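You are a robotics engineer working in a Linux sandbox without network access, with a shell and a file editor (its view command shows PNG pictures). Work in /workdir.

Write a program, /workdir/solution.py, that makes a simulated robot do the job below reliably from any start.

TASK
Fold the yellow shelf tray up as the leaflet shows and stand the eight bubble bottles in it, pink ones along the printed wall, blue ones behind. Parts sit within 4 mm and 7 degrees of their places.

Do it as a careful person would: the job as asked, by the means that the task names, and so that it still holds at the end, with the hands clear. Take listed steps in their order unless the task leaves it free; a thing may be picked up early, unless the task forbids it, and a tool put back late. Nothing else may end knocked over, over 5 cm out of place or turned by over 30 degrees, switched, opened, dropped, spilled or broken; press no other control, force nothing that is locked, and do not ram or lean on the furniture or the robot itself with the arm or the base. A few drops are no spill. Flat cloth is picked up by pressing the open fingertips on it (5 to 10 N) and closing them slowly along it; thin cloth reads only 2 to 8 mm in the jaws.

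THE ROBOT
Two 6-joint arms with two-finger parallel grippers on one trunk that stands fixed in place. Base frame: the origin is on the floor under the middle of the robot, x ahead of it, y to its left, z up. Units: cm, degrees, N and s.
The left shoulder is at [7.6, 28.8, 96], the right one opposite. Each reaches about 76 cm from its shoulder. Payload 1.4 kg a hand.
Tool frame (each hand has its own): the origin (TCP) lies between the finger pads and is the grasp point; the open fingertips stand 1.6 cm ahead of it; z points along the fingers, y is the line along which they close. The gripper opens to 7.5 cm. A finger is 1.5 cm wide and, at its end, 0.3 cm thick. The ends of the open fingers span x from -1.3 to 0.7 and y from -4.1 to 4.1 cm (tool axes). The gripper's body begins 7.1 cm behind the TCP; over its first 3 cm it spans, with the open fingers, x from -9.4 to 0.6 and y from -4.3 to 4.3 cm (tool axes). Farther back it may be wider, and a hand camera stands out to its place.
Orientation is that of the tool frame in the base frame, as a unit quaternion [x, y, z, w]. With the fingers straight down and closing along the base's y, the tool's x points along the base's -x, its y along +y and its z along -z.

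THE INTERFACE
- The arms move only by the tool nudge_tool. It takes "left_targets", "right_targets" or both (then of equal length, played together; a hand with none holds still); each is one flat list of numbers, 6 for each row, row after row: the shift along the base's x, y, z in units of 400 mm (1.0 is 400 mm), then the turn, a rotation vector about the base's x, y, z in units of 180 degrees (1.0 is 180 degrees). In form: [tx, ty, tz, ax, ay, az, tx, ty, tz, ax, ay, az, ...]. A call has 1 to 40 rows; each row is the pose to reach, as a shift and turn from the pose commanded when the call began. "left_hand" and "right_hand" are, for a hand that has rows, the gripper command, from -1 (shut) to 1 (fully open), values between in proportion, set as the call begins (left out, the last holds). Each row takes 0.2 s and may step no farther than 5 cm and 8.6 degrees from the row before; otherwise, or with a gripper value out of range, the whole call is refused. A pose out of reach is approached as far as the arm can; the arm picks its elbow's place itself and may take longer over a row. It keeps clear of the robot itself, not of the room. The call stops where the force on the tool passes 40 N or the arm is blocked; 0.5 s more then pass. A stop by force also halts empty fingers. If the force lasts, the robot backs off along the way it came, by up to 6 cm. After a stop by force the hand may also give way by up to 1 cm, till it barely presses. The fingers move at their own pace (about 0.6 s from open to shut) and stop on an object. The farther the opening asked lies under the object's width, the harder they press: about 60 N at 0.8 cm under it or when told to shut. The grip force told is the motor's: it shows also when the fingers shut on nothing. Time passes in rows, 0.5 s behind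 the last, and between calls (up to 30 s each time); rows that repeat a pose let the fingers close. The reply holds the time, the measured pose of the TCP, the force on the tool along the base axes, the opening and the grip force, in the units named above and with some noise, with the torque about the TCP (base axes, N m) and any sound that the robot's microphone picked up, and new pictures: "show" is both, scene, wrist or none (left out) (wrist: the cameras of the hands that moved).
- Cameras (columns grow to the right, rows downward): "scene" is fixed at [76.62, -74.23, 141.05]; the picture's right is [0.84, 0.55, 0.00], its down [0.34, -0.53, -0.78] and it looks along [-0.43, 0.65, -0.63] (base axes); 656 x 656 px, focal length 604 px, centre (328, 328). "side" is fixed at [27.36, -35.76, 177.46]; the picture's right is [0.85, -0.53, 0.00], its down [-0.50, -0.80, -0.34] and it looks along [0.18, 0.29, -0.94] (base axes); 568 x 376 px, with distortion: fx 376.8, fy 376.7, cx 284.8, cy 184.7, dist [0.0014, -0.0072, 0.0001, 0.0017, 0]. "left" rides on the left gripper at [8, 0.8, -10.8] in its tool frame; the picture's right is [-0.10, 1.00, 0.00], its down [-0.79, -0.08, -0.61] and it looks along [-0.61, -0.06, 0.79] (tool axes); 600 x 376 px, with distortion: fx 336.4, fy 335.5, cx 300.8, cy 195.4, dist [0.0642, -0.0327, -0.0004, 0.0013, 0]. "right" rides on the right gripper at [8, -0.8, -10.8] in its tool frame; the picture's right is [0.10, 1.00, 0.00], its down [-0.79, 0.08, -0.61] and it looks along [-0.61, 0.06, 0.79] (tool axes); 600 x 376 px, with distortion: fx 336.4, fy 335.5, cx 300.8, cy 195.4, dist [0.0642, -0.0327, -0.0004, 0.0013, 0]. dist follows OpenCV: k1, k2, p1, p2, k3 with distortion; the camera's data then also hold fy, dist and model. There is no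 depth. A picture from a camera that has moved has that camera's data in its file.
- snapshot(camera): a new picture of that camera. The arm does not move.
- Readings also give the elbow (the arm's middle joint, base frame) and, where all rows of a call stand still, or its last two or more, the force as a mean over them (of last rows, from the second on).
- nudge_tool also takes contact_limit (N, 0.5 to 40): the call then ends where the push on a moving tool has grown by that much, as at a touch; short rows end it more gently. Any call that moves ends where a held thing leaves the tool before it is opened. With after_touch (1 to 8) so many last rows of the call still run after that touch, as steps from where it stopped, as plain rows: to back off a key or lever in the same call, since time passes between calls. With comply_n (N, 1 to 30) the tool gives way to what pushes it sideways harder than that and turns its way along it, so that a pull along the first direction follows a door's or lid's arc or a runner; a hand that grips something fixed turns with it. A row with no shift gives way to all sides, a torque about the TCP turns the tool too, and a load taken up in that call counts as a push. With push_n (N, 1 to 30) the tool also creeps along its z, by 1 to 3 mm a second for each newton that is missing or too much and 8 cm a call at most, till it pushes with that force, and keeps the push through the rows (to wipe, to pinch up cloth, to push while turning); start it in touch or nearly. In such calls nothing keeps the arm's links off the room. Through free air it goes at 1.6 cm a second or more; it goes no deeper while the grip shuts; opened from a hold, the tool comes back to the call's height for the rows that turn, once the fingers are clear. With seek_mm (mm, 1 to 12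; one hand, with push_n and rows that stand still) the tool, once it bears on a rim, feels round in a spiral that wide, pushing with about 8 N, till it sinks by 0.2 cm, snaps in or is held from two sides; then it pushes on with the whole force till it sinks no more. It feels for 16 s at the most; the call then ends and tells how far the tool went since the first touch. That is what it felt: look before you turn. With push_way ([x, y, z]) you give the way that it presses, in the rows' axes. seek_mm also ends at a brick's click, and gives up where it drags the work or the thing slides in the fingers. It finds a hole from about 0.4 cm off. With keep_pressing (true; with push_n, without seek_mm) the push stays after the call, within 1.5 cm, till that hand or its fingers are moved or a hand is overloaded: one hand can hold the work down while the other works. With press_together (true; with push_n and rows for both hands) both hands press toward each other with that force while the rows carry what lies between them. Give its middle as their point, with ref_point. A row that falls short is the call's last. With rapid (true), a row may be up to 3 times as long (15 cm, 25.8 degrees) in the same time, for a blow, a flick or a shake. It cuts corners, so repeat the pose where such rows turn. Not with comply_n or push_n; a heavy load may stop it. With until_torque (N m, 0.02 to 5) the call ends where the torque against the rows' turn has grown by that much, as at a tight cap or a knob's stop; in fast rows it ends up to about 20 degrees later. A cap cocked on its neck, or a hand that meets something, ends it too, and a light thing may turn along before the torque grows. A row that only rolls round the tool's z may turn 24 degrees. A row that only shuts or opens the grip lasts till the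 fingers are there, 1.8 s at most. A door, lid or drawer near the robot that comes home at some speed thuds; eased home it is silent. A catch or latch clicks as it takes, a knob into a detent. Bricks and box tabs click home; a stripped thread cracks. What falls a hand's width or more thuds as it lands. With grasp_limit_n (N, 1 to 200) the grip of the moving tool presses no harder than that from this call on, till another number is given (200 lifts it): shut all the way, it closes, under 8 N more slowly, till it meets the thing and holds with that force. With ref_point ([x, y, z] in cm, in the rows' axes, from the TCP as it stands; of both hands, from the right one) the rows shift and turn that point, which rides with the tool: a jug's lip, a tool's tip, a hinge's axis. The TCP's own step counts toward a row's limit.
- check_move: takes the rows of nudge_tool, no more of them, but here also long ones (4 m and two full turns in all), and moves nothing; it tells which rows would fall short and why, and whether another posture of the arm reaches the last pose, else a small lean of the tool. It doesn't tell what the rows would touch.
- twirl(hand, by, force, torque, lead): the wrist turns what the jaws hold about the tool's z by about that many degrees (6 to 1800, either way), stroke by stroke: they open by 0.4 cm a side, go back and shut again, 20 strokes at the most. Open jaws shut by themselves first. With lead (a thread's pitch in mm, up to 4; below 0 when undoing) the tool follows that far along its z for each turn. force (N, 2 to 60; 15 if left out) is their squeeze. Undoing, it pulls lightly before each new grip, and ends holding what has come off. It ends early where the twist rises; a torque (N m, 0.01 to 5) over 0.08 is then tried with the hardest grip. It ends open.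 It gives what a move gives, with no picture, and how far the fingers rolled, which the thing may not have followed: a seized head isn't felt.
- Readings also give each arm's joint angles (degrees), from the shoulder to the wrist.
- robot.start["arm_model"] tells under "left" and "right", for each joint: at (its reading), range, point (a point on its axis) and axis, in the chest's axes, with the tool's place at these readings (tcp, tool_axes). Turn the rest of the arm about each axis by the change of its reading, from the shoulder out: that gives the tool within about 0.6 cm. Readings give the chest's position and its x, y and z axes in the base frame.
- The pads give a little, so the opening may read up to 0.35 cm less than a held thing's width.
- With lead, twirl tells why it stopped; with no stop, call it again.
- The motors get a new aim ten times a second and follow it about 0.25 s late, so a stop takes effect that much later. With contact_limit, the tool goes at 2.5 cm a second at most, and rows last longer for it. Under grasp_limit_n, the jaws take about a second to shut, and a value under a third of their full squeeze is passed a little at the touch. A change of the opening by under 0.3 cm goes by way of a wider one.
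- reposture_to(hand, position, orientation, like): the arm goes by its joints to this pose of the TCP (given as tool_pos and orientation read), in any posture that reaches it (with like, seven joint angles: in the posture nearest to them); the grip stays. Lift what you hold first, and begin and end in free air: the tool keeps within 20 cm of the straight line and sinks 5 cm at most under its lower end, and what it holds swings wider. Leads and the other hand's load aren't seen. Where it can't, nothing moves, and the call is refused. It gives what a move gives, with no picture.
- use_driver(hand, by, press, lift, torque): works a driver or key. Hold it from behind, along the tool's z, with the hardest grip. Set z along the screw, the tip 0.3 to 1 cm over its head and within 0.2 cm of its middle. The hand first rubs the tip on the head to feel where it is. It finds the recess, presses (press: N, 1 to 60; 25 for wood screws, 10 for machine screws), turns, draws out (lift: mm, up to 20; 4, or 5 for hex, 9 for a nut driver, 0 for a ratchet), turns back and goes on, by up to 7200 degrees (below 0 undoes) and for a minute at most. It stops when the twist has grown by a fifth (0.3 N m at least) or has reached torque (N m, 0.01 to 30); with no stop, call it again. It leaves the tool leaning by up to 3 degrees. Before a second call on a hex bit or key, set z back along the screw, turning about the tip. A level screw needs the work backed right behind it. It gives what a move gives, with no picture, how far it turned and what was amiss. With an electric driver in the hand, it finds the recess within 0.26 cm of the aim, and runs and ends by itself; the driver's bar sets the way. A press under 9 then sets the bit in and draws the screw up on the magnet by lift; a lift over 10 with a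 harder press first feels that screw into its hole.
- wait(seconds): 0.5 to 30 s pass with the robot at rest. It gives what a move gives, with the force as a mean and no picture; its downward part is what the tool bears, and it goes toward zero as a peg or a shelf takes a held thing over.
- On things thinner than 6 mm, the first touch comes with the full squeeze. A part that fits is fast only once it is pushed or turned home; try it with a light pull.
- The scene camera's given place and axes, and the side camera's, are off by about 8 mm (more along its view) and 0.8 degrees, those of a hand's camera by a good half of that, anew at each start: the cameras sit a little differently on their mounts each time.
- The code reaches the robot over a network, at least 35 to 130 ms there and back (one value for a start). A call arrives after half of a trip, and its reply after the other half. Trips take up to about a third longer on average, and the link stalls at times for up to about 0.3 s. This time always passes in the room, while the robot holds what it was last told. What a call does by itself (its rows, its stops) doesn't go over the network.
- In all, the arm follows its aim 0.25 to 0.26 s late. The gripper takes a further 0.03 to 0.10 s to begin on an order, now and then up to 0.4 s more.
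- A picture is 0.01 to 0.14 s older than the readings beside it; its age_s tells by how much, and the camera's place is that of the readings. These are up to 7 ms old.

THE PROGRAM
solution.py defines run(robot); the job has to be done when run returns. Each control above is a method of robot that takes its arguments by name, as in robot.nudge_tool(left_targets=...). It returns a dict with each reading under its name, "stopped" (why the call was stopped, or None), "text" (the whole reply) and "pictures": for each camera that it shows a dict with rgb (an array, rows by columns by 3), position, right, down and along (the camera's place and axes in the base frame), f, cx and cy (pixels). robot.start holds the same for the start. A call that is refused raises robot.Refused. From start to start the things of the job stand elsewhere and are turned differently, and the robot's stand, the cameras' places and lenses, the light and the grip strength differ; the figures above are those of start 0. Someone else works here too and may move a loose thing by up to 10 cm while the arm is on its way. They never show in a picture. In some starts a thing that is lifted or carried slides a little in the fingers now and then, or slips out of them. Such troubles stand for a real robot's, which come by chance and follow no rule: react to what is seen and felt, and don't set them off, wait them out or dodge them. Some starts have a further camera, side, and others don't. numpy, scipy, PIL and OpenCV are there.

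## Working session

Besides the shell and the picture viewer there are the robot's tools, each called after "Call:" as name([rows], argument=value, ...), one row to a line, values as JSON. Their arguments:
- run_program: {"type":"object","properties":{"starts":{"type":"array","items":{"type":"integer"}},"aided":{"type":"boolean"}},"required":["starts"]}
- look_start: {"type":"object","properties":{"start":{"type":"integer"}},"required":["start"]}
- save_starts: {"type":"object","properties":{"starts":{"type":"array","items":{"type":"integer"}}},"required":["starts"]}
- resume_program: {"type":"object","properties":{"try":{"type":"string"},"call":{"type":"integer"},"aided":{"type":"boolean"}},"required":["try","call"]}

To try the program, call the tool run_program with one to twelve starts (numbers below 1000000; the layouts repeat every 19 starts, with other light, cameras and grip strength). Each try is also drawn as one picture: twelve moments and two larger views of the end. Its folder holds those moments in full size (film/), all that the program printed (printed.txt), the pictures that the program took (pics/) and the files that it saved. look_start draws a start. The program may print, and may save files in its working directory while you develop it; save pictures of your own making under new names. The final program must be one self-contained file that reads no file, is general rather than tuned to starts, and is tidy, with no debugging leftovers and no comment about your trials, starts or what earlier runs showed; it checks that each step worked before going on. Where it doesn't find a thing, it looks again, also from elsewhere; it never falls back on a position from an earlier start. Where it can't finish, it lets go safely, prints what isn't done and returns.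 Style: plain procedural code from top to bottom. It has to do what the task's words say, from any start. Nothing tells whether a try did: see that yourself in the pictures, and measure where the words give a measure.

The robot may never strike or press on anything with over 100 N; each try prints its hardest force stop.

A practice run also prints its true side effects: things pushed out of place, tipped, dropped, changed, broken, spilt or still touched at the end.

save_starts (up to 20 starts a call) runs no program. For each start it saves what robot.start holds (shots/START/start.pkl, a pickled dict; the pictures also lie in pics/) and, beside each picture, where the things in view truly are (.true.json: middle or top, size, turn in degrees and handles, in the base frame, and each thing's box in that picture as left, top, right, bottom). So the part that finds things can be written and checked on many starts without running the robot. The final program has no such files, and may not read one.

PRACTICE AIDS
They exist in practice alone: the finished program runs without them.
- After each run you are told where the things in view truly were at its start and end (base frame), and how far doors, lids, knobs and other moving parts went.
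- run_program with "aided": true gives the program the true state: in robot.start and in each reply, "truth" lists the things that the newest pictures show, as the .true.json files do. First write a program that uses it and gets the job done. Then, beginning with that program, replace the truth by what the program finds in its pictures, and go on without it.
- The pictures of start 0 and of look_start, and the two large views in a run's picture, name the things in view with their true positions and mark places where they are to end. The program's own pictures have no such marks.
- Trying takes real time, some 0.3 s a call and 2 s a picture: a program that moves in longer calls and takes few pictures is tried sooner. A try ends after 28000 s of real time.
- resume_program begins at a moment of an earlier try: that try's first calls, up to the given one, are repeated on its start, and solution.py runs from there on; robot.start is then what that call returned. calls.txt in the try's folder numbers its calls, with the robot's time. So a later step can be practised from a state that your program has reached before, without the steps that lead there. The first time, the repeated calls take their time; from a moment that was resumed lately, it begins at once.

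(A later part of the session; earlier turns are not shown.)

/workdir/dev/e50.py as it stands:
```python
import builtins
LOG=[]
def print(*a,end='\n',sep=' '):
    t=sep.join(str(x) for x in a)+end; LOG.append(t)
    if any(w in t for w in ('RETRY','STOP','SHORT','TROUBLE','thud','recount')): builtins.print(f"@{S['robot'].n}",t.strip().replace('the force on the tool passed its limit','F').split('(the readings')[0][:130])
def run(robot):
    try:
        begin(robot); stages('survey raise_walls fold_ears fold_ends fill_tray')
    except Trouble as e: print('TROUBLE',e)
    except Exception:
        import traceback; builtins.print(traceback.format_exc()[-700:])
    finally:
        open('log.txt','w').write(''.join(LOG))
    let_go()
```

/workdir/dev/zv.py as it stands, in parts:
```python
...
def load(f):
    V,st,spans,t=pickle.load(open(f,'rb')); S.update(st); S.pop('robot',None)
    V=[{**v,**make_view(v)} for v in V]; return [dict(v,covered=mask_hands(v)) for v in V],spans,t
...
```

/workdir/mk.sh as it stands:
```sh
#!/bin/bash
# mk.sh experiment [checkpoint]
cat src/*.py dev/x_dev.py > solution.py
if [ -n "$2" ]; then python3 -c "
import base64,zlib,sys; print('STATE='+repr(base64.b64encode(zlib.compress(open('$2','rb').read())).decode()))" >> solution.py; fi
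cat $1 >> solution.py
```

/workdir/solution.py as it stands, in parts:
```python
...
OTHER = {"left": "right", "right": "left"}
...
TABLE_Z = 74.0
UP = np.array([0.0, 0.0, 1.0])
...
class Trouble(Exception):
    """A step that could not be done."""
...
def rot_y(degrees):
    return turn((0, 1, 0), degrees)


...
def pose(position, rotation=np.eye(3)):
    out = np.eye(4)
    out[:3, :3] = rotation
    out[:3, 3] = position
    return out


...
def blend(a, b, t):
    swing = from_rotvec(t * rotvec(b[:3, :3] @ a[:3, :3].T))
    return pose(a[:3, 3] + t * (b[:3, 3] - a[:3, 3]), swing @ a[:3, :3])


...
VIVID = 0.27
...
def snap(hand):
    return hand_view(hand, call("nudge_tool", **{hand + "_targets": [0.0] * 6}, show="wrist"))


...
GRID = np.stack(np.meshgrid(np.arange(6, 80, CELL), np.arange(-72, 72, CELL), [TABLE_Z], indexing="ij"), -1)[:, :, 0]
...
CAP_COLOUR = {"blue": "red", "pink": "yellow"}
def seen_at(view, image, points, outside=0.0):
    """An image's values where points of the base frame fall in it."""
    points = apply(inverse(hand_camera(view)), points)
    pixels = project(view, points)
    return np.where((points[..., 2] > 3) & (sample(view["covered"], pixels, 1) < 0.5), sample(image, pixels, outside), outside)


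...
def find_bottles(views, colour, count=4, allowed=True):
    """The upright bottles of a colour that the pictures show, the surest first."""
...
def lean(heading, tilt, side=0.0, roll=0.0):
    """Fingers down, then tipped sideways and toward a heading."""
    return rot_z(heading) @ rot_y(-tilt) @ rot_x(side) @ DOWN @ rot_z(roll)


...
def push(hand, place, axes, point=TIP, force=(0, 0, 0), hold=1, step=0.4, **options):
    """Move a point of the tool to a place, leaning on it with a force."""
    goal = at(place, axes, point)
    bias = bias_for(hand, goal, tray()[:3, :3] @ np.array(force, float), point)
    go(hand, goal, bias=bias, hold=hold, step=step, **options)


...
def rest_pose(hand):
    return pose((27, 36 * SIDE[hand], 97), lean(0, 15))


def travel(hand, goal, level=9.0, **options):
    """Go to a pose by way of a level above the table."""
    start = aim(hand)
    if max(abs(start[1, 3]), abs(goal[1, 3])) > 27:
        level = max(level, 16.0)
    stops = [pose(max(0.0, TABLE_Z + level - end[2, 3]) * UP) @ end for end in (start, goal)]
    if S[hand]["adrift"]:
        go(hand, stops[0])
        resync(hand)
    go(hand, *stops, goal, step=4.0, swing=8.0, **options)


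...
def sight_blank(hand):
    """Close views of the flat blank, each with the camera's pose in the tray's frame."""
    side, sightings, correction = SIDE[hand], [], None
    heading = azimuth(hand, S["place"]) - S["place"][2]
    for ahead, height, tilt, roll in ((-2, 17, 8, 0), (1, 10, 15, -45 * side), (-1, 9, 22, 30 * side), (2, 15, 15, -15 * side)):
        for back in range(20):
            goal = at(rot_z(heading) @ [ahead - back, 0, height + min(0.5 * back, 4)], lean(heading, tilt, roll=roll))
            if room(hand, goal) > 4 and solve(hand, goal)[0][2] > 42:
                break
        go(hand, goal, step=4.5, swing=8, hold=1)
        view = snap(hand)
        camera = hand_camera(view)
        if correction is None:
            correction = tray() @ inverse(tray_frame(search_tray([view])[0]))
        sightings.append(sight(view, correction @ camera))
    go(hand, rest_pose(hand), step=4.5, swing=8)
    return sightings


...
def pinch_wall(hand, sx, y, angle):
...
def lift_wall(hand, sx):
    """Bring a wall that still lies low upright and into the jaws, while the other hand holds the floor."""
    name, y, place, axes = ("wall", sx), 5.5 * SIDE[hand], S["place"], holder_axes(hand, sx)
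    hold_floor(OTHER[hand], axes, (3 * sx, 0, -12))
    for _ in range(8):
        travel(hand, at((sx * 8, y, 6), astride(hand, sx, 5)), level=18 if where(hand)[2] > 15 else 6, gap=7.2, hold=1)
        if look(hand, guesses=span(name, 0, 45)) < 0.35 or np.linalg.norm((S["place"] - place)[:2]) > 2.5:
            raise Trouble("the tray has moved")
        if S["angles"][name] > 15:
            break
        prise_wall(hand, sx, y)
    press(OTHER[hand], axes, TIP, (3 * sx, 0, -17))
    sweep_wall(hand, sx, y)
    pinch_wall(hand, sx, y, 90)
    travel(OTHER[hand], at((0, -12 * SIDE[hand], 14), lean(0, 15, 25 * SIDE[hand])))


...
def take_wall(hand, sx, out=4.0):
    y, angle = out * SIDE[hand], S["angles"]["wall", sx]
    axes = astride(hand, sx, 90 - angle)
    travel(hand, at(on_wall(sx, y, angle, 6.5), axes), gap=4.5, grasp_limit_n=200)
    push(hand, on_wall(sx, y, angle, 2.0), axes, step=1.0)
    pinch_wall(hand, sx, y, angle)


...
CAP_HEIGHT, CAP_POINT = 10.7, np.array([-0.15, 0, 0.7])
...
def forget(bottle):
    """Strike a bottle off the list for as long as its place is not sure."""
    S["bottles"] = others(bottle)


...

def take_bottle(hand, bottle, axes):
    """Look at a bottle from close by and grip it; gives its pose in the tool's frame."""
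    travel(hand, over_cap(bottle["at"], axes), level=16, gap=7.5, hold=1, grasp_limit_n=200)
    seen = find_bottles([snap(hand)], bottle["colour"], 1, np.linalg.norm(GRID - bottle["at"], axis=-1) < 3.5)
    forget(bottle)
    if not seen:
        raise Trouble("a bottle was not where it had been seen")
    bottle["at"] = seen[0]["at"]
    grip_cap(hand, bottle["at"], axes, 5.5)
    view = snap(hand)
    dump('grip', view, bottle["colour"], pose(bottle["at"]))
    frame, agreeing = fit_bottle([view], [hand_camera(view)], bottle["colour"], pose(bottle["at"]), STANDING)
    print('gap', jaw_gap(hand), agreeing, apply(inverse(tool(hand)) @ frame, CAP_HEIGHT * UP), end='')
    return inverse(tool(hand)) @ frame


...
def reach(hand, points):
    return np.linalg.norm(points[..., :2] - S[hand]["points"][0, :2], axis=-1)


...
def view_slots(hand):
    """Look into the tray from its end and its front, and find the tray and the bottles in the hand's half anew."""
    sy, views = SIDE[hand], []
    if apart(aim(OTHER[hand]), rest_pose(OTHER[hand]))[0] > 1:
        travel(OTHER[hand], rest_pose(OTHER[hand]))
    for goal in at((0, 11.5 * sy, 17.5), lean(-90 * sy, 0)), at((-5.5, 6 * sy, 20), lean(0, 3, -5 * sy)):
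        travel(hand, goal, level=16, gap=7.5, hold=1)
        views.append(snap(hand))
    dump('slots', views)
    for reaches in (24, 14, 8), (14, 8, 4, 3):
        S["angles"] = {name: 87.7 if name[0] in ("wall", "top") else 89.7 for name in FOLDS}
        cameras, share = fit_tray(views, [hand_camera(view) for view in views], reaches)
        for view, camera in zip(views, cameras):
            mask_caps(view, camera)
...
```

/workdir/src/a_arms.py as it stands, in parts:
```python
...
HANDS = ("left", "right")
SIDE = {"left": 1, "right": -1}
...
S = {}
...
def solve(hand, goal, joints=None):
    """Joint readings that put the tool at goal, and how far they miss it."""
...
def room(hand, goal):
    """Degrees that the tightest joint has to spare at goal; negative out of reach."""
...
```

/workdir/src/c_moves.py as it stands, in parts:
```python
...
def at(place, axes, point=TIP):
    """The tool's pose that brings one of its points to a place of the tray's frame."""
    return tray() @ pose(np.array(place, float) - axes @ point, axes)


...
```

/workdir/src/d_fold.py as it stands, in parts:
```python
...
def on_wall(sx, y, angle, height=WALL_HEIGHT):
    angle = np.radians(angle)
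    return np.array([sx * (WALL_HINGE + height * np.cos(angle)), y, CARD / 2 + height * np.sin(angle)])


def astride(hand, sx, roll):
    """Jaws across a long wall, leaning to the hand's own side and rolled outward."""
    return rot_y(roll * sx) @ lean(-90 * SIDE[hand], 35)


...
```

```bash
cd /workdir; grep -v '^$' runs/124_start26/log.txt | cut -c1-330 | sed -n 1,60p
```

```text
rms 0.9121012980429679 14 [38.04 12.98 23.99] [-0.22 -0.8   0.86  1.73  0.04 -0.78  1.22  0.82  1.36 -0.19 -0.03] [ 0.04 -0.49  0.21 -2.82  0.46 -2.01  1.47  0.92 -0.76  0.19  0.19]
checkpoint survey call 37
clock 63.2
left -1 12 [41. -4. 17.] [3. 3. 3. 3. 3.] 18.7
left 1 30 [41. -4. 17.] [3. 3. 3. 3. 3.] 20.8
right -1 19 [ 41.   4. -17.] [3. 3. 3. 3. 3.] 20.0
right 1 -5 [ 41.   4. -17.] [3. 3. 3. 3. 3.] 12.3
bring blue [27.01 35.66] [34. 38.] [37.5 44.5] 1.2 15 gap 2.88 24 [-0.15  0.07  0.66] in jaws 26 25 [-0.11 -0.05 -0.  ] [-0.1   0.41] down [0.11 0.02 0.12]
bring blue [ 29.04 -27.69] [ 30. -32.] [ 29.5 -35. ] 1.2 15 gap 2.88 31 [-0.03 -0.07  0.48] in jaws 32 33 [-0.    0.01  0.03] [-0.08  0.01] down [-0.02  0.    0.15]
bring blue [ 32.89 -17.39] [ 38. -32.] [ 39. -35.] 1.2 15 gap 2.88 26 [-0.03 -0.08  0.6 ] in jaws 32 32 [-0.06 -0.01  0.06] [-0.12  0.2 ] down [ 0.1  -0.01  0.01]
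bring pink [ 45.62 -17.16] [ 50. -24.] [ 57.5 -35. ] 1.2 20 gap 2.88 33 [-0.18  0.03  0.51] in jaws 31 31 [ 0.03 -0.02 -0.02] [-0.11  0.2 ] down [-0.06  0.03 -0.08]
 look127 0.94 [38.   12.71 23.84] [ 0.1  -0.29 -0.16] bw=-0/-0.0
 look132 1.00 [38.07 13.02 24.  ] [ 0.17  0.02 -0.  ] bw=0/0.0
 [touch T=([37.9, 13.0, 74.1], -66.0, 0) g7.23/3 F7,-0,4 H-4,-1,14 [10.22  5.68  0.13]] [-26 T=([37.7, 12.9, 74.1], -65.0, 0) bw=39.8 g6.72/7 F12,-1,16 H-5,-0,13] [rest bw=20.8 g7.5/0 F-0,-0,-2 H-5,-1,14]
 look157 0.99 [37.82 13.11 24.98] [ 0.12  0.21 -0.02] bw=20/20.8
 [touch  g7.23/2 F4,-0,5 H-3,1,18 [10.14  5.73  0.15]] [40 bw=37.8 g7.26/4 F9,3,1 H-4,0,19] [59 bw=56.7 g7.26/3 F9,3,1 H-4,-1,18] [79 bw=76.9 g7.23/2 F5,0,1 H-3,2,18] [back bw=69.8 g7.23/1 F3,-1,-1 H-3,0,17] [pinch bw=89.9 g0.21/52 F-0,2,12 H-2,-1,17 [5.27 5.56 2.41]]
  SHORT call 172 ['left hand out of reach, approached as far as the arm can: row 16 (row 16: the arm would meet the other arm; short by 1.3 cm and 1.0 degrees)']
RETRY begin_walls () a pose was out of reach
 look181 0.99 [38.97 -2.91 21.68] [ 0.07 -0.21 -0.32] bw=49/49.7
 look186 0.99 [39.   -2.9  21.84] [ 0.1  -0.2  -0.16] bw=48/49.7
 [pinch T=([38.9, -2.8, 74.1], -68.0, 0) bw=48.8 g0.21/52 F-1,1,2 [6.74 5.72 1.69]] [105 T=([40.5, -4.3, 74.2], -73.0, 0) bw=103.7 g0.21/52 F0,-1,11] [120 T=([40.4, -4.3, 74.1], -73.0, 0) bw=118.8 g0.21/52 F-2,4,14] [132 T=([40.5, -4.3, 74.1], -73.0, 0) bw=131.6 g0.21/52 F-3,3,12] [140 lbe=-4.8 bw=139.6 g0.21/52 F-4,2,12] [147 T
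 look205 0.96 [41.49 -4.14 17.38] [ 0.29 -0.04  0.38] bw=86/87.2
 look208 0.98 [41.44 -4.21 17.22] [ 0.24 -0.11  0.22] fw=0/0.4
 look213 0.99 [41.27 -4.05 16.87] [-0.03  0.05 -0.13] bw=85/67.8 fw=4/0.4
 [touch T=([41.3, -4.1, 74.1], -73.0, 0) bw=67.7 rbe=-10.6 g7.23/2 F-6,1,4 H-0,1,13 [-10.34   6.1    0.32]] [-26 T=([41.5, -4.0, 74.1], -74.0, 0) fw=37.9 g6.66/8 F-10,-1,20 H4,1,11] [rest fw=19.2 g7.5/0 F0,-1,-1 H2,1,12]
 look236 0.99 [41.67 -3.61 15.87] [ 0.17  0.39 -0.13] bw=84/67.8 fw=19/19.2
 [touch  g7.23/2 F-4,2,7 H2,0,18 [-10.74   6.19   0.29]] [touch T=([41.6, -4.0, 74.1], -74.0, 0) g7.26/4 F-9,-1,3 H3,0,17 [-9.85  6.34  0.34]] [31 fw=27.1 g7.26/4 F-8,3,-2 H3,0,16] [43 T=([41.7, -4.0, 74.1], -75.0, 0) fw=36.1 g7.29/4 F-8,2,-1 H2,1,16] [52 fw=46.1 g7.29/4 F-8,3,-1 H3,0,17] [59 T=([41.8, -4.0, 74.1], -75.0, 0) fw=
 look267 0.95 [41.03 -4.5  17.4 ] [ 0.23 -0.1   0.4 ] fw=86/
checkpoint raise_walls call 267
clock 461.8
 look270 0.93 [40.97 -4.49 17.13] [ 0.17 -0.09  0.13] 
RETRY fold_ear ('left', 1) the right arm cannot reach [48.7 -9.2 85. ]
 look279 0.96 [40.93 -4.52 17.27] [ 0.13 -0.12  0.27] 
RETRY fold_ear ('left', 1) the right arm cannot reach [ 45.3 -12.6  91.5]
 look285 0.96 [40.93 -4.55 17.25] [ 0.13 -0.15  0.25] 
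RETRY fold_ear ('left', 1) the right arm cannot reach [ 45.3 -12.7  91.5]
 look291 0.96 [40.9  -4.58 17.16] [ 0.1  -0.18  0.16] 
RETRY fold_ear ('left', 1) the right arm cannot reach [ 45.2 -12.7  91.5]
 look297 0.95 [40.92 -4.57 17.22] [ 0.12 -0.17  0.22] 
RETRY fold_ear ('left', 1) the right arm cannot reach [ 45.3 -12.7  91.5]
 look303 0.96 [40.94 -4.53 17.23] [ 0.14 -0.13  0.23] 
RETRY fold_ear ('left', 1) the right arm cannot reach [ 45.3 -12.6  91.5]
TROUBLE the right arm cannot reach [ 45.3 -12.6  91.5]
```

```bash
cd /workdir; grep -v '^$' runs/124_start24/log.txt | cut -c1-260 | sed -n 1,22p; ls runs/124_start24/pics | tail -12 | tr '\n' ' '; sed -n 126,133p runs/124_start24/calls.txt | cut -c1-200
```

```text
rms 0.7713637376253124 14 [30.93  4.66 -8.8 ] [-0.02 -0.65  0.75  0.41 -0.8   0.47  1.38  0.86 -0.18  0.07  0.11] [-0.16 -0.67  1.11  2.56  0.21  3.82  1.33  0.83  0.78 -0.07  0.07]
checkpoint survey call 37
clock 64.3
left -1 17 [41. -4. 17.] [3. 3. 3. 3. 3.] 19.9
left 1 41 [41. -4. 17.] [3. 3. 3. 3. 3.] 20.4
right -1 30 [ 36.   4. -17.] [3. 3. 3. 3. 2.] -0.6
right 1 43 [ 37.   4. -17.] [3. 3. 3. 3. 3.] 20.8
bring pink [28.05 32.65] [30. 36.] [30.  36.5] 1.2 15 gap 2.87 29 [-0.17  0.04  0.56] in jaws 29 29 [-0.15 -0.06  0.04] [-0.31  0.59] down [-0.08 -0.06  0.12]
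bring blue [ 26.76 -31.2 ] [ 28. -32.] [ 29.5 -35. ] 1.2 15 gap 2.87 27 [-0.12 -0.08  0.5 ] in jaws 31 31 [-0.03 -0.02  0.06] [-0.36  0.09] down [-0.01 -0.04  0.11]
bring blue [41.79 30.3 ] [42. 32.] [40.5 35. ] 1.2 15 gap 2.87 24 [-0.12  0.12  0.59] in jaws 24 25 [-0.    0.04 -0.  ] [0.3  0.02] down [ 0.03 -0.01  0.01]
bring pink [ 34.71 -28.02] [ 36. -32.] [ 37. -35.] 1.2 15 gap 2.86 33 [ 0.03 -0.04  0.44] in jaws 27 22 [-0.03 -0.01  0.02] [-0.07  0.34] down [0.01 0.01 0.14]
bring blue [19.73 18.78] [22.86 31.14] [26.  43.5] 13.3 15 
RETRY begin_walls () a bottle was not where it had been seen
 look138 0.96 [30.82  4.86 -8.66] [-0.98  0.16  0.34] bw=-1/-0.0
left -1 16 [41. -4. 17.] [3. 3. 3. 3. 3.] 19.8
left 1 40 [41. -4. 17.] [3. 3. 3. 3. 3.] 20.4
right -1 31 [ 36.   4. -17.] [3. 3. 3. 3. 2.] -0.6
right 1 43 [ 37.   4. -17.] [3. 3. 3. 3. 3.] 20.8
recount [('blue', array([40.89, 34.98])), ('blue', array([ 22.05, -41.52])), ('blue', array([ 29.71, -35.02])), ('blue', array([19.65, 18.72])), ('pink', array([ 37.36, -34.94])), ('pink', array([46.85, 38.9 ])), ('pink', array([ 49.19, -37.76])), ('pink', arr
bring blue [19.65 18.72] [22.82 31.11] [26.  43.5] 13.3 15 
RETRY begin_walls () a bottle was not where it had been seen
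 look174 0.97 [30.88  4.85 -8.68] [-0.92  0.15  0.32] bw=-1/-0.0
338_left.json 338_left.png 341_right.json 341_right.png 343_right.json 343_right.png 346_right.json 346_right.png 348_right.json 348_right.png 354_left.json 354_left.png 126 172.5 s nudge_tool
127 172.8 s check_move
128 172.9 s check_move
129 173.1 s check_move
130 175.9 s nudge_tool
131 176.8 s nudge_tool
132 178.3 s nudge_tool
133 179.9 s nudge_tool
```

```bash
cd /workdir; ls runs/124_start24/pics | grep png | tr '\n' ' ' | cut -c1-900; ls runs/124_start24/*.pkl | tr '\n' ' '; cat dev/off.py
```

```text
000_left.png 000_right.png 000_scene.png 000_side.png 003_left.png 006_left.png 008_left.png 011_left.png 014_right.png 017_right.png 020_right.png 022_right.png 026_left.png 029_left.png 031_left.png 034_left.png 038_right.png 040_right.png 043_right.png 045_right.png 055_left.png 065_left.png 068_left.png 083_right.png 091_right.png 095_right.png 109_left.png 115_left.png 118_left.png 132_right.png 138_right.png 141_right.png 157_left.png 165_right.png 175_left.png 177_left.png 179_left.png 181_left.png 185_right.png 187_right.png 189_right.png 192_right.png 198_left.png 205_right.png 215_left.png 217_left.png 219_left.png 222_left.png 225_right.png 227_right.png 229_right.png 232_right.png 238_left.png 245_right.png 254_left.png 256_left.png 259_left.png 261_left.png 264_right.png 266_right.png 268_right.png 271_right.png 277_left.png 284_right.png 293_left.png 295_left.png 297_left.p
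runs/124_start24/ck_survey.pkl runs/124_start24/grip_114.pkl runs/124_start24/grip_52.pkl runs/124_start24/grip_74.pkl runs/124_start24/grip_94.pkl runs/124_start24/jaws_117.pkl runs/124_start24/jaws_55.pkl runs/124_start24/jaws_77.pkl runs/124_start24/jaws_97.pkl runs/124_start24/recount_163.pkl runs/124_start24/recount_199.pkl runs/124_start24/recount_235.pkl runs/124_start24/recount_271.pkl runs/124_start24/recount_307.pkl runs/124_start24/v_138.pkl runs/124_start24/v_174.pkl runs/124_start24/v_210.pkl runs/124_start24/v_246.pkl runs/124_start24/v_282.pkl import pickle,glob
for f in sorted(glob.glob('/workdir/src/*.py'))+['/workdir/dev/x_dev.py']: exec(open(f).read())
S.update(pickle.load(open('/workdir/runs/005_start12/ck_survey.pkl','rb')))

for h in HANDS: S[h]['offsets']=USUAL_OFFSETS
```

View /workdir/runs/124_start24/pics/157_left.png

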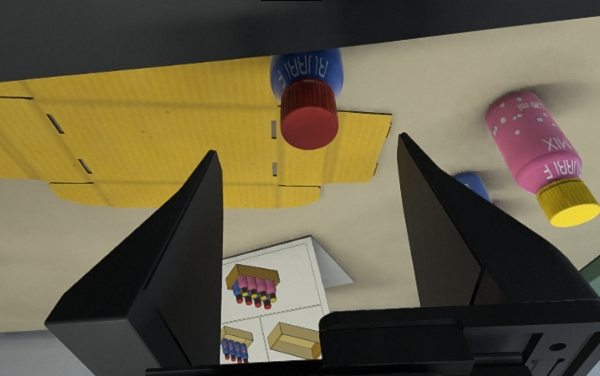

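```bash
cd /workdir; cat > dev/t30.py <<'E'
exec(open('/workdir/dev/off.py').read())
S.update(pickle.load(open('/workdir/runs/124_start26/ck_raise_walls.pkl','rb')))
for place in ([41,-4.5,17],[41,0,0],[44,0,0],[44,-2,0],[41,4,-17],[44,4,-17]):
    S['place']=np.array(place,float)
    for hand in HANDS:
        print(place,hand,[ (roll,[round(room(hand,at(on_wall(1,4*SIDE[hand],68,h),astride(hand,1,roll)))) for h in (2,6.5,9)]) for roll in (22,11,0)])
S['place']=np.array([41,-4.5,17.])
g=at(on_wall(1,-4,68,6.5),astride('right',1,22)); print(solve('right',g),S['right']['range'].T)
E
python3 dev/t30.py
```

```text
[41, -4.5, 17] left [(22, [49, 42, 36]), (11, [57, 57, 51]), (0, [66, 65, 64])]
[41, -4.5, 17] right [(22, [-8, -6, -8]), (11, [7, -6, -5]), (0, [34, 23, 15])]
[41, 0, 0] left [(22, [22, 6, -3]), (11, [45, 34, 27]), (0, [57, 53, 47])]
[41, 0, 0] right [(22, [7, -1, -3]), (11, [35, 23, 14]), (0, [55, 45, 38])]
[44, 0, 0] left [(22, [0, -2, -3]), (11, [36, 24, 11]), (0, [56, 47, 40])]
[44, 0, 0] right [(22, [-2, -3, -4]), (11, [25, 0, -2]), (0, [48, 37, 30])]
[44, -2, 0] left [(22, [-1, -2, -3]), (11, [36, 21, 0]), (0, [57, 47, 40])]
[44, -2, 0] right [(22, [-3, -3, -4]), (11, [25, 8, -2]), (0, [48, 37, 31])]
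[41, 4, -17] left [(22, [-7, -3, -5]), (11, [20, 5, -4]), (0, [36, 33, 26])]
[41, 4, -17] right [(22, [43, 32, 25]), (11, [56, 48, 42]), (0, [64, 62, 57])]
[44, 4, -17] left [(22, [-4, -6, -7]), (11, [2, -4, -3]), (0, [34, 24, 15])]
[44, 4, -17] right [(22, [34, 17, 0]), (11, [51, 41, 34]), (0, [64, 57, 51])]
(array([ 20.43,  84.26,   5.92,  88.  ,  53.14, -82.3 ]), np.float64(6.322881019298341)) [[-148.  -88.    2.  -88.    2. -118.]
 [ 173.  118.  175.   88.  178.  118.]]
```

```bash
cd /workdir; for s in 23 25 27 28; do echo "== $s"; grep -v '^$' runs/124_start$s/log.txt | grep -B2 STOP | cut -c1-700 | sed 's/(the readings.*//' ; done
```

```text
== 23
 look152 1.00 [49.73  7.54 18.04] [-0.27 -0.46  0.04] fw=17/18.4
 [touch T=([49.9, 8.0, 74.1], -72.0, 0) g7.22/1 F-1,0,1 H3,1,16 [-10.03   5.99   0.23]] [29 T=([50.0, 8.0, 74.1], -72.0, 0) fw=31.0 g7.28/4 F-8,2,-1 H4,1,16] [40 T=([50.1, 8.0, 74.1], -72.0, 0) fw=39.1 g7.28/5 F-10,4,0 H4,1,16] [51 T=([50.1, 7.9, 74.1], -72.0, 0) fw=49.2 g7.28/4 F-11,4,0 H4,-0,16] [65 fw=63.2 g7.25/3 F-9,3,3 H3,0,16] [85 fw=83.0 g7.25/3 F-7,3,2 H3,0,16] [back fw=69.8 g7.22/1 F-4,-0,0 H3,-0,16] [pinch fw=89.3 g0.22/57 F0,-0,7 H4,-0,16 [-5.28  5.13  2.4 ]]
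  STOP call 168 stopped in row 6 (right hand): the force on the tool passed its limit at 40 N 
== 25
 look300 0.91 [ 40.21   4.2  -19.14] [-0.99  0.1  -0.14] bw=16/22.7
 [touch T=([41.3, 4.1, 74.1], -109.0, 0) g7.22/2 F5,0,6 H-4,-2,18 [ 9.97 -5.82  0.22]] [39 bw=39.1 g7.27/4 F9,-1,0 H-4,0,18] [58 bw=59.1 g7.25/2 F9,-1,0 H-4,-0,18] [80 bw=81.0 g7.25/3 F7,1,-1 H-4,-1,18] [back bw=69.5 g7.22/2 F4,0,1 H-4,-1,18]
  STOP call 312 stopped in row 3 (left hand): the force on the tool passed its limit at 40 N 
== 27
 look153 1.00 [46.28  6.53 31.02] [-0.02 -0.07  0.02] fw=0/0.0
 [touch T=([46.3, 6.6, 74.1], -59.0, 0) g7.21/2 F-5,2,5 H2,1,13 [-10.34   6.28   0.16]]
  STOP call 163 stopped in row 4 (left hand): the force on the tool passed its limit at 40 N 
--
 look236 0.97 [46.2   6.93 32.42] [-0.2   0.43  0.42] bw=32/33.6
 [touch  g7.24/2 F5,1,4 H-3,1,18 [10.28  5.78  0.13]] [51 bw=48.8 g7.24/2 F5,1,0 H-4,0,18] [80 T=([46.4, 6.5, 74.1], -57.0, 0) bw=78.1 g7.24/3 F6,-1,-6 H-3,0,18] [back T=([46.3, 6.5, 74.1], -57.0, 0) bw=70.5 g7.22/1 F3,-1,-1 H-3,1,18]
  STOP call 247 stopped in row 3 (right hand): the force on the tool passed its limit at 40 N 
== 28
 look243 0.97 [43.47 -4.12 19.68] [-0.23 -0.22 -0.32] bw=35/37.9
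 [touch T=([43.7, -3.9, 74.1], -70.0, 0) g7.28/1 F5,-2,4 H-5,1,18 [10.16  5.76  0.29]] [64 bw=58.8 lfe=-5.9 g7.28/2 F4,-0,-0 H-4,-0,18]
  STOP call 250 stopped in row 12 (right hand): the force on the tool passed its limit at 40 N 
--
 look266 0.96 [42.67 -4.7  24.11] [-0.13 -0.2   0.11] bw=36/40.4
 [touch T=([42.9, -4.5, 74.1], -66.0, 0) bw=40.3 g7.28/1 F5,0,4 H-2,1,17 [10.09  5.87  0.27]] [64 bw=58.3 g7.28/2 F3,0,-2 H-3,1,18]
  STOP call 273 stopped in row 13 (right hand): the force on the tool passed its limit at 40 N 
```

```bash
cd /workdir; grep -v '^$' runs/124_start23/log.txt | cut -c1-200 | sed -n 4,8p;  grep -v '^$' runs/124_start23/log.txt | grep -A4 STOP | cut -c1-420; sed -n 163,172p runs/124_start23/calls.txt; grep -v '^$' runs/124_start27/log.txt | grep -A3 "STOP call 163" | cut -c1-420; grep -v '^$' runs/124_start27/log.txt | cut -c1-200 | sed -n 4,8p
```

```text
left -1 35 [43. -4. 17.] [3. 3. 3. 3. 3.] 20.8
left 1 37 [44. -4. 17.] [3.  3.  2.8 1.9 1. ] 17.5
right -1 -6 [ 44.   4. -17.] [3. 3. 3. 3. 3.] 12.1
right 1 -10 [ 44.   4. -17.] [3. 3. 3. 3. 1.] 7.9
bring pink [58.51 29.73] [56. 34.] [54.5 38. ] 1.2 20 gap 2.88 31 [-0.25  0.03  0.57] in jaws 29 29 [-0.07 -0.03  0.04] [-0.18  0.27] down [0.06 0.   0.08]
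  STOP call 168 stopped in row 6 (right hand): the force on the tool passed its limit at 40 N (the readings are from after the stop); the commanded pose is now the measured one
RETRY begin_walls () stopped in row 6 (right hand): the force on the tool passed its limit at 40 N (the readings are from after the stop); the commanded pose is now the measured one
 look176 0.07 [42.89 -5.57 23.12] [ -7.41 -10.07   9.12] fw=70/50.0
 look200 0.95 [50.05  3.8  13.58] [-0.25 -0.7  -0.42] fw=49/50.0
 look207 0.96 [50.06  3.87 13.62] [-0.24 -0.63 -0.38] fw=49/50.0
163 245.7 s wait
164 247.5 s nudge_tool
165 250.5 s nudge_tool
166 252.4 s nudge_tool
167 253.4 s nudge_tool
168 255.1 s nudge_tool
169 256.6 s nudge_tool
170 258.2 s nudge_tool
171 259.6 s nudge_tool
172 260.3 s reposture_to
  STOP call 163 stopped in row 4 (left hand): the force on the tool passed its limit at 40 N (the readings are from after the stop); the commanded pose is now the measured one
RETRY begin_walls () stopped in row 4 (left hand): the force on the tool passed its limit at 40 N (the readings are from after the stop); the commanded pose is now the measured one
 look174 0.97 [46.73  6.52 28.93] [-0.17 -0.08 -0.07] fw=0/0.0
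left -1 38 [41. -4. 17.] [2. 3. 3. 3. 3.] 20.3
left -1 37 [41. -4. 17.] [1.9 3.  3.  3.  3. ] 20.2
left 1 40 [41. -4. 17.] [1.9 3.  3.  3.  3. ] 20.2
right -1 -9 [ 41.   4. -17.] [1.9 3.  3.  3.  3. ] 10.2
right 1 -9 [ 42.   4. -17.] [1.9 3.  3.  3.  3. ] 10.3
bring pink [46.2  32.31] [48. 34.] [50.  35.5] 1.2 15 gap 2.87 33 [-0.06  0.16  0.37] in jaws 34 33 [-0.01  0.03  0.03] [0.27 0.04] down [-0.   -0.04  0.16]
```

```bash
cd /workdir; cat > dev/walls.py <<'E'
import sys,re,pickle,glob
for d in sys.argv[1:]:
    t=open(d+'/log.txt').read(); out=[]
    for stage in ('raise_walls','fold_ears','fold_ends'):
        i=t.find('checkpoint '+stage)
        if i<0: break
        F=[f for f in glob.glob(d+'/v_*.pkl') if int(f.split('_')[-1][:-4])<=int(t[i:].split()[3])]
        T=pickle.load(open(max(F,key=lambda f:int(f.split('_')[-1][:-4])),'rb'))[3]; out.append((T.get('fw'),T.get('bw')))
    F=glob.glob(d+'/slots_*.pkl'); L={}
    for f in sorted(F,key=lambda f:int(f.split('_')[-1][:-4])):
        for x in pickle.load(open(f,'rb'))[3] or []:
            if x['name'].endswith(('front wall','back wall')): L[x['name'][18:19]]=x['now']
    try: S=pickle.load(open(d+'/ck_raise_walls.pkl','rb')); w=(S['wall hand'],S['first wall'])
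    except Exception: w=''
    print(d,w,out,L)
E
python3 dev/walls.py runs/122_* runs/124_*
```

```text
runs/122_start0 ('left', -1) [(57.6, 145.1), (84.6, 86.8), (88.9, 89.3)] {'f': 88.8, 'b': 89.2}
runs/122_start1 ('left', -1) [(58.0, 144.8), (85.2, 86.9), (88.7, 86.9)] {'f': 88.7, 'b': 86.3}
runs/122_start2 ('right', -1) [(56.2, 145.2), (84.7, 86.7), (87.6, 86.7)] {'f': 87.6, 'b': 86.8}
runs/122_start3 ('left', -1) [(58.2, 144.8), (85.1, 87.0), (88.4, 86.2)] {'f': 88.3, 'b': 86.1}
runs/124_start23 ('left', -1) [(56.4, 145.3), (84.8, 86.9), (88.4, 87.0)] {'f': 88.4, 'b': 86.2}
runs/124_start24  [] {}
runs/124_start25 ('right', -1) [(69.3, 86.9), (85.7, 87.1), (88.7, 86.1)] {'f': 88.7, 'b': 86.1}
runs/124_start26 ('left', 1) [(143.2, 63.7)] {}
runs/124_start27 ('left', 1) [(143.0, 64.4)] {}
runs/124_start28 ('left', -1) [(56.8, 145.1), (85.6, 87.2), (88.9, 86.9)] {'f': 88.8, 'b': 88.5}
```

```bash
cd /workdir; cat > dev/sub.py <<'E'
def sub(path,a,b):
    s=open(path).read(); assert s.count(a)==1,(path,a,s.count(a)); open(path,'w').write(s.replace(a,b))
A,B,BW,C,D0,D,E,F,G=['/workdir/src/'+n+'.py' for n in 'a_arms b_vision b_w_table c_moves d0_survey d_fold e_ends f_bottles g_run'.split()]
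E
python3 - <<'X'
exec(open('dev/sub.py').read())
sub(D,'''    travel(OTHER[hand], at((0, -12 * SIDE[hand], 14), lean(0, 15, 25 * SIDE[hand])))
''','''    travel(OTHER[hand], rest_pose(OTHER[hand]))
''')
sub(D,'''    y, angle = out * SIDE[hand], S["angles"]["wall", sx]
    axes = astride(hand, sx, 90 - angle)
    travel(hand, at(on_wall(sx, y, angle, 6.5), axes), gap=4.5, grasp_limit_n=200)
    push(hand, on_wall(sx, y, angle, 2.0), axes, step=1.0)
    pinch_wall(hand, sx, y, angle)
''','''    """Grip a raised wall, with the jaws as nearly along it as the arm can reach."""
    y, angle = out * SIDE[hand], S["angles"]["wall", sx]
    for roll in np.linspace(90 - angle, -5, 6):
        axes = astride(hand, sx, roll)
        above = at(on_wall(sx, y, angle, 2.0) + 4.5 * rot_y(sx * roll) @ UP, axes)
        if room(hand, above) > 5:
            break
    travel(hand, above, gap=4.5 + (90 - angle - roll) / 25, grasp_limit_n=200)
    push(hand, on_wall(sx, y, angle, 2.0), axes, step=1.0)
    pinch_wall(hand, sx, y, 90 - roll)
''')
sub(C,'''def travel(hand, goal, level=9.0, **options):
''','''def lifted(hand, end, level):
    """The pose at a level over one end of a way, turned toward the rest pose if the arm needs that."""
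    stop = pose(max(0.0, TABLE_Z + level - end[2, 3]) * UP) @ end
    choices = (blend(stop, pose(stop[:3, 3], lean(0, 15)), share) for share in (0, 0.2, 0.4, 0.6, 0.8))
    return next((choice for choice in choices if room(hand, choice) > 0), stop)


def travel(hand, goal, level=9.0, **options):
''')
sub(C,'''    stops = [pose(max(0.0, TABLE_Z + level - end[2, 3]) * UP) @ end for end in (start, goal)]
''','''    stops = [lifted(hand, end, level) for end in (start, goal)]
''')
sub(F,'''    seen = find_bottles([snap(hand)], bottle["colour"], 1, np.linalg.norm(GRID - bottle["at"], axis=-1) < 3.5)
    forget(bottle)
    if not seen:
        raise Trouble("a bottle was not where it had been seen")
    bottle["at"] = seen[0]["at"]
''','''    view = snap(hand)
    seen = find_bottles([view], bottle["colour"], 1, np.linalg.norm(GRID - bottle["at"], axis=-1) < 3.5)
    forget(bottle)
    if seen:
        bottle["at"] = seen[0]["at"]
    elif not top_shows(view, bottle):
        raise Trouble("a bottle was not where it had been seen")
''')
sub(F,'''def take_bottle(hand''','''def top_shows(view, bottle):
    """Whether the cap and the shoulder show where a bottle is thought to stand, for when its foot is hidden."""
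    parts = (CAP_COLOUR[bottle["colour"]], CAP_HEIGHT), (bottle["colour"], 5.5)
    return all(seen_at(view, cv2.dilate(view[name], np.ones((9, 9))), bottle["at"][None] + z * UP)[0] > VIVID for name, z in parts)


def take_bottle(hand''')
X
./mk.sh dev/e50.py; python3 -c "exec(open('solution.py').read())"
```

```text
(no output)
```

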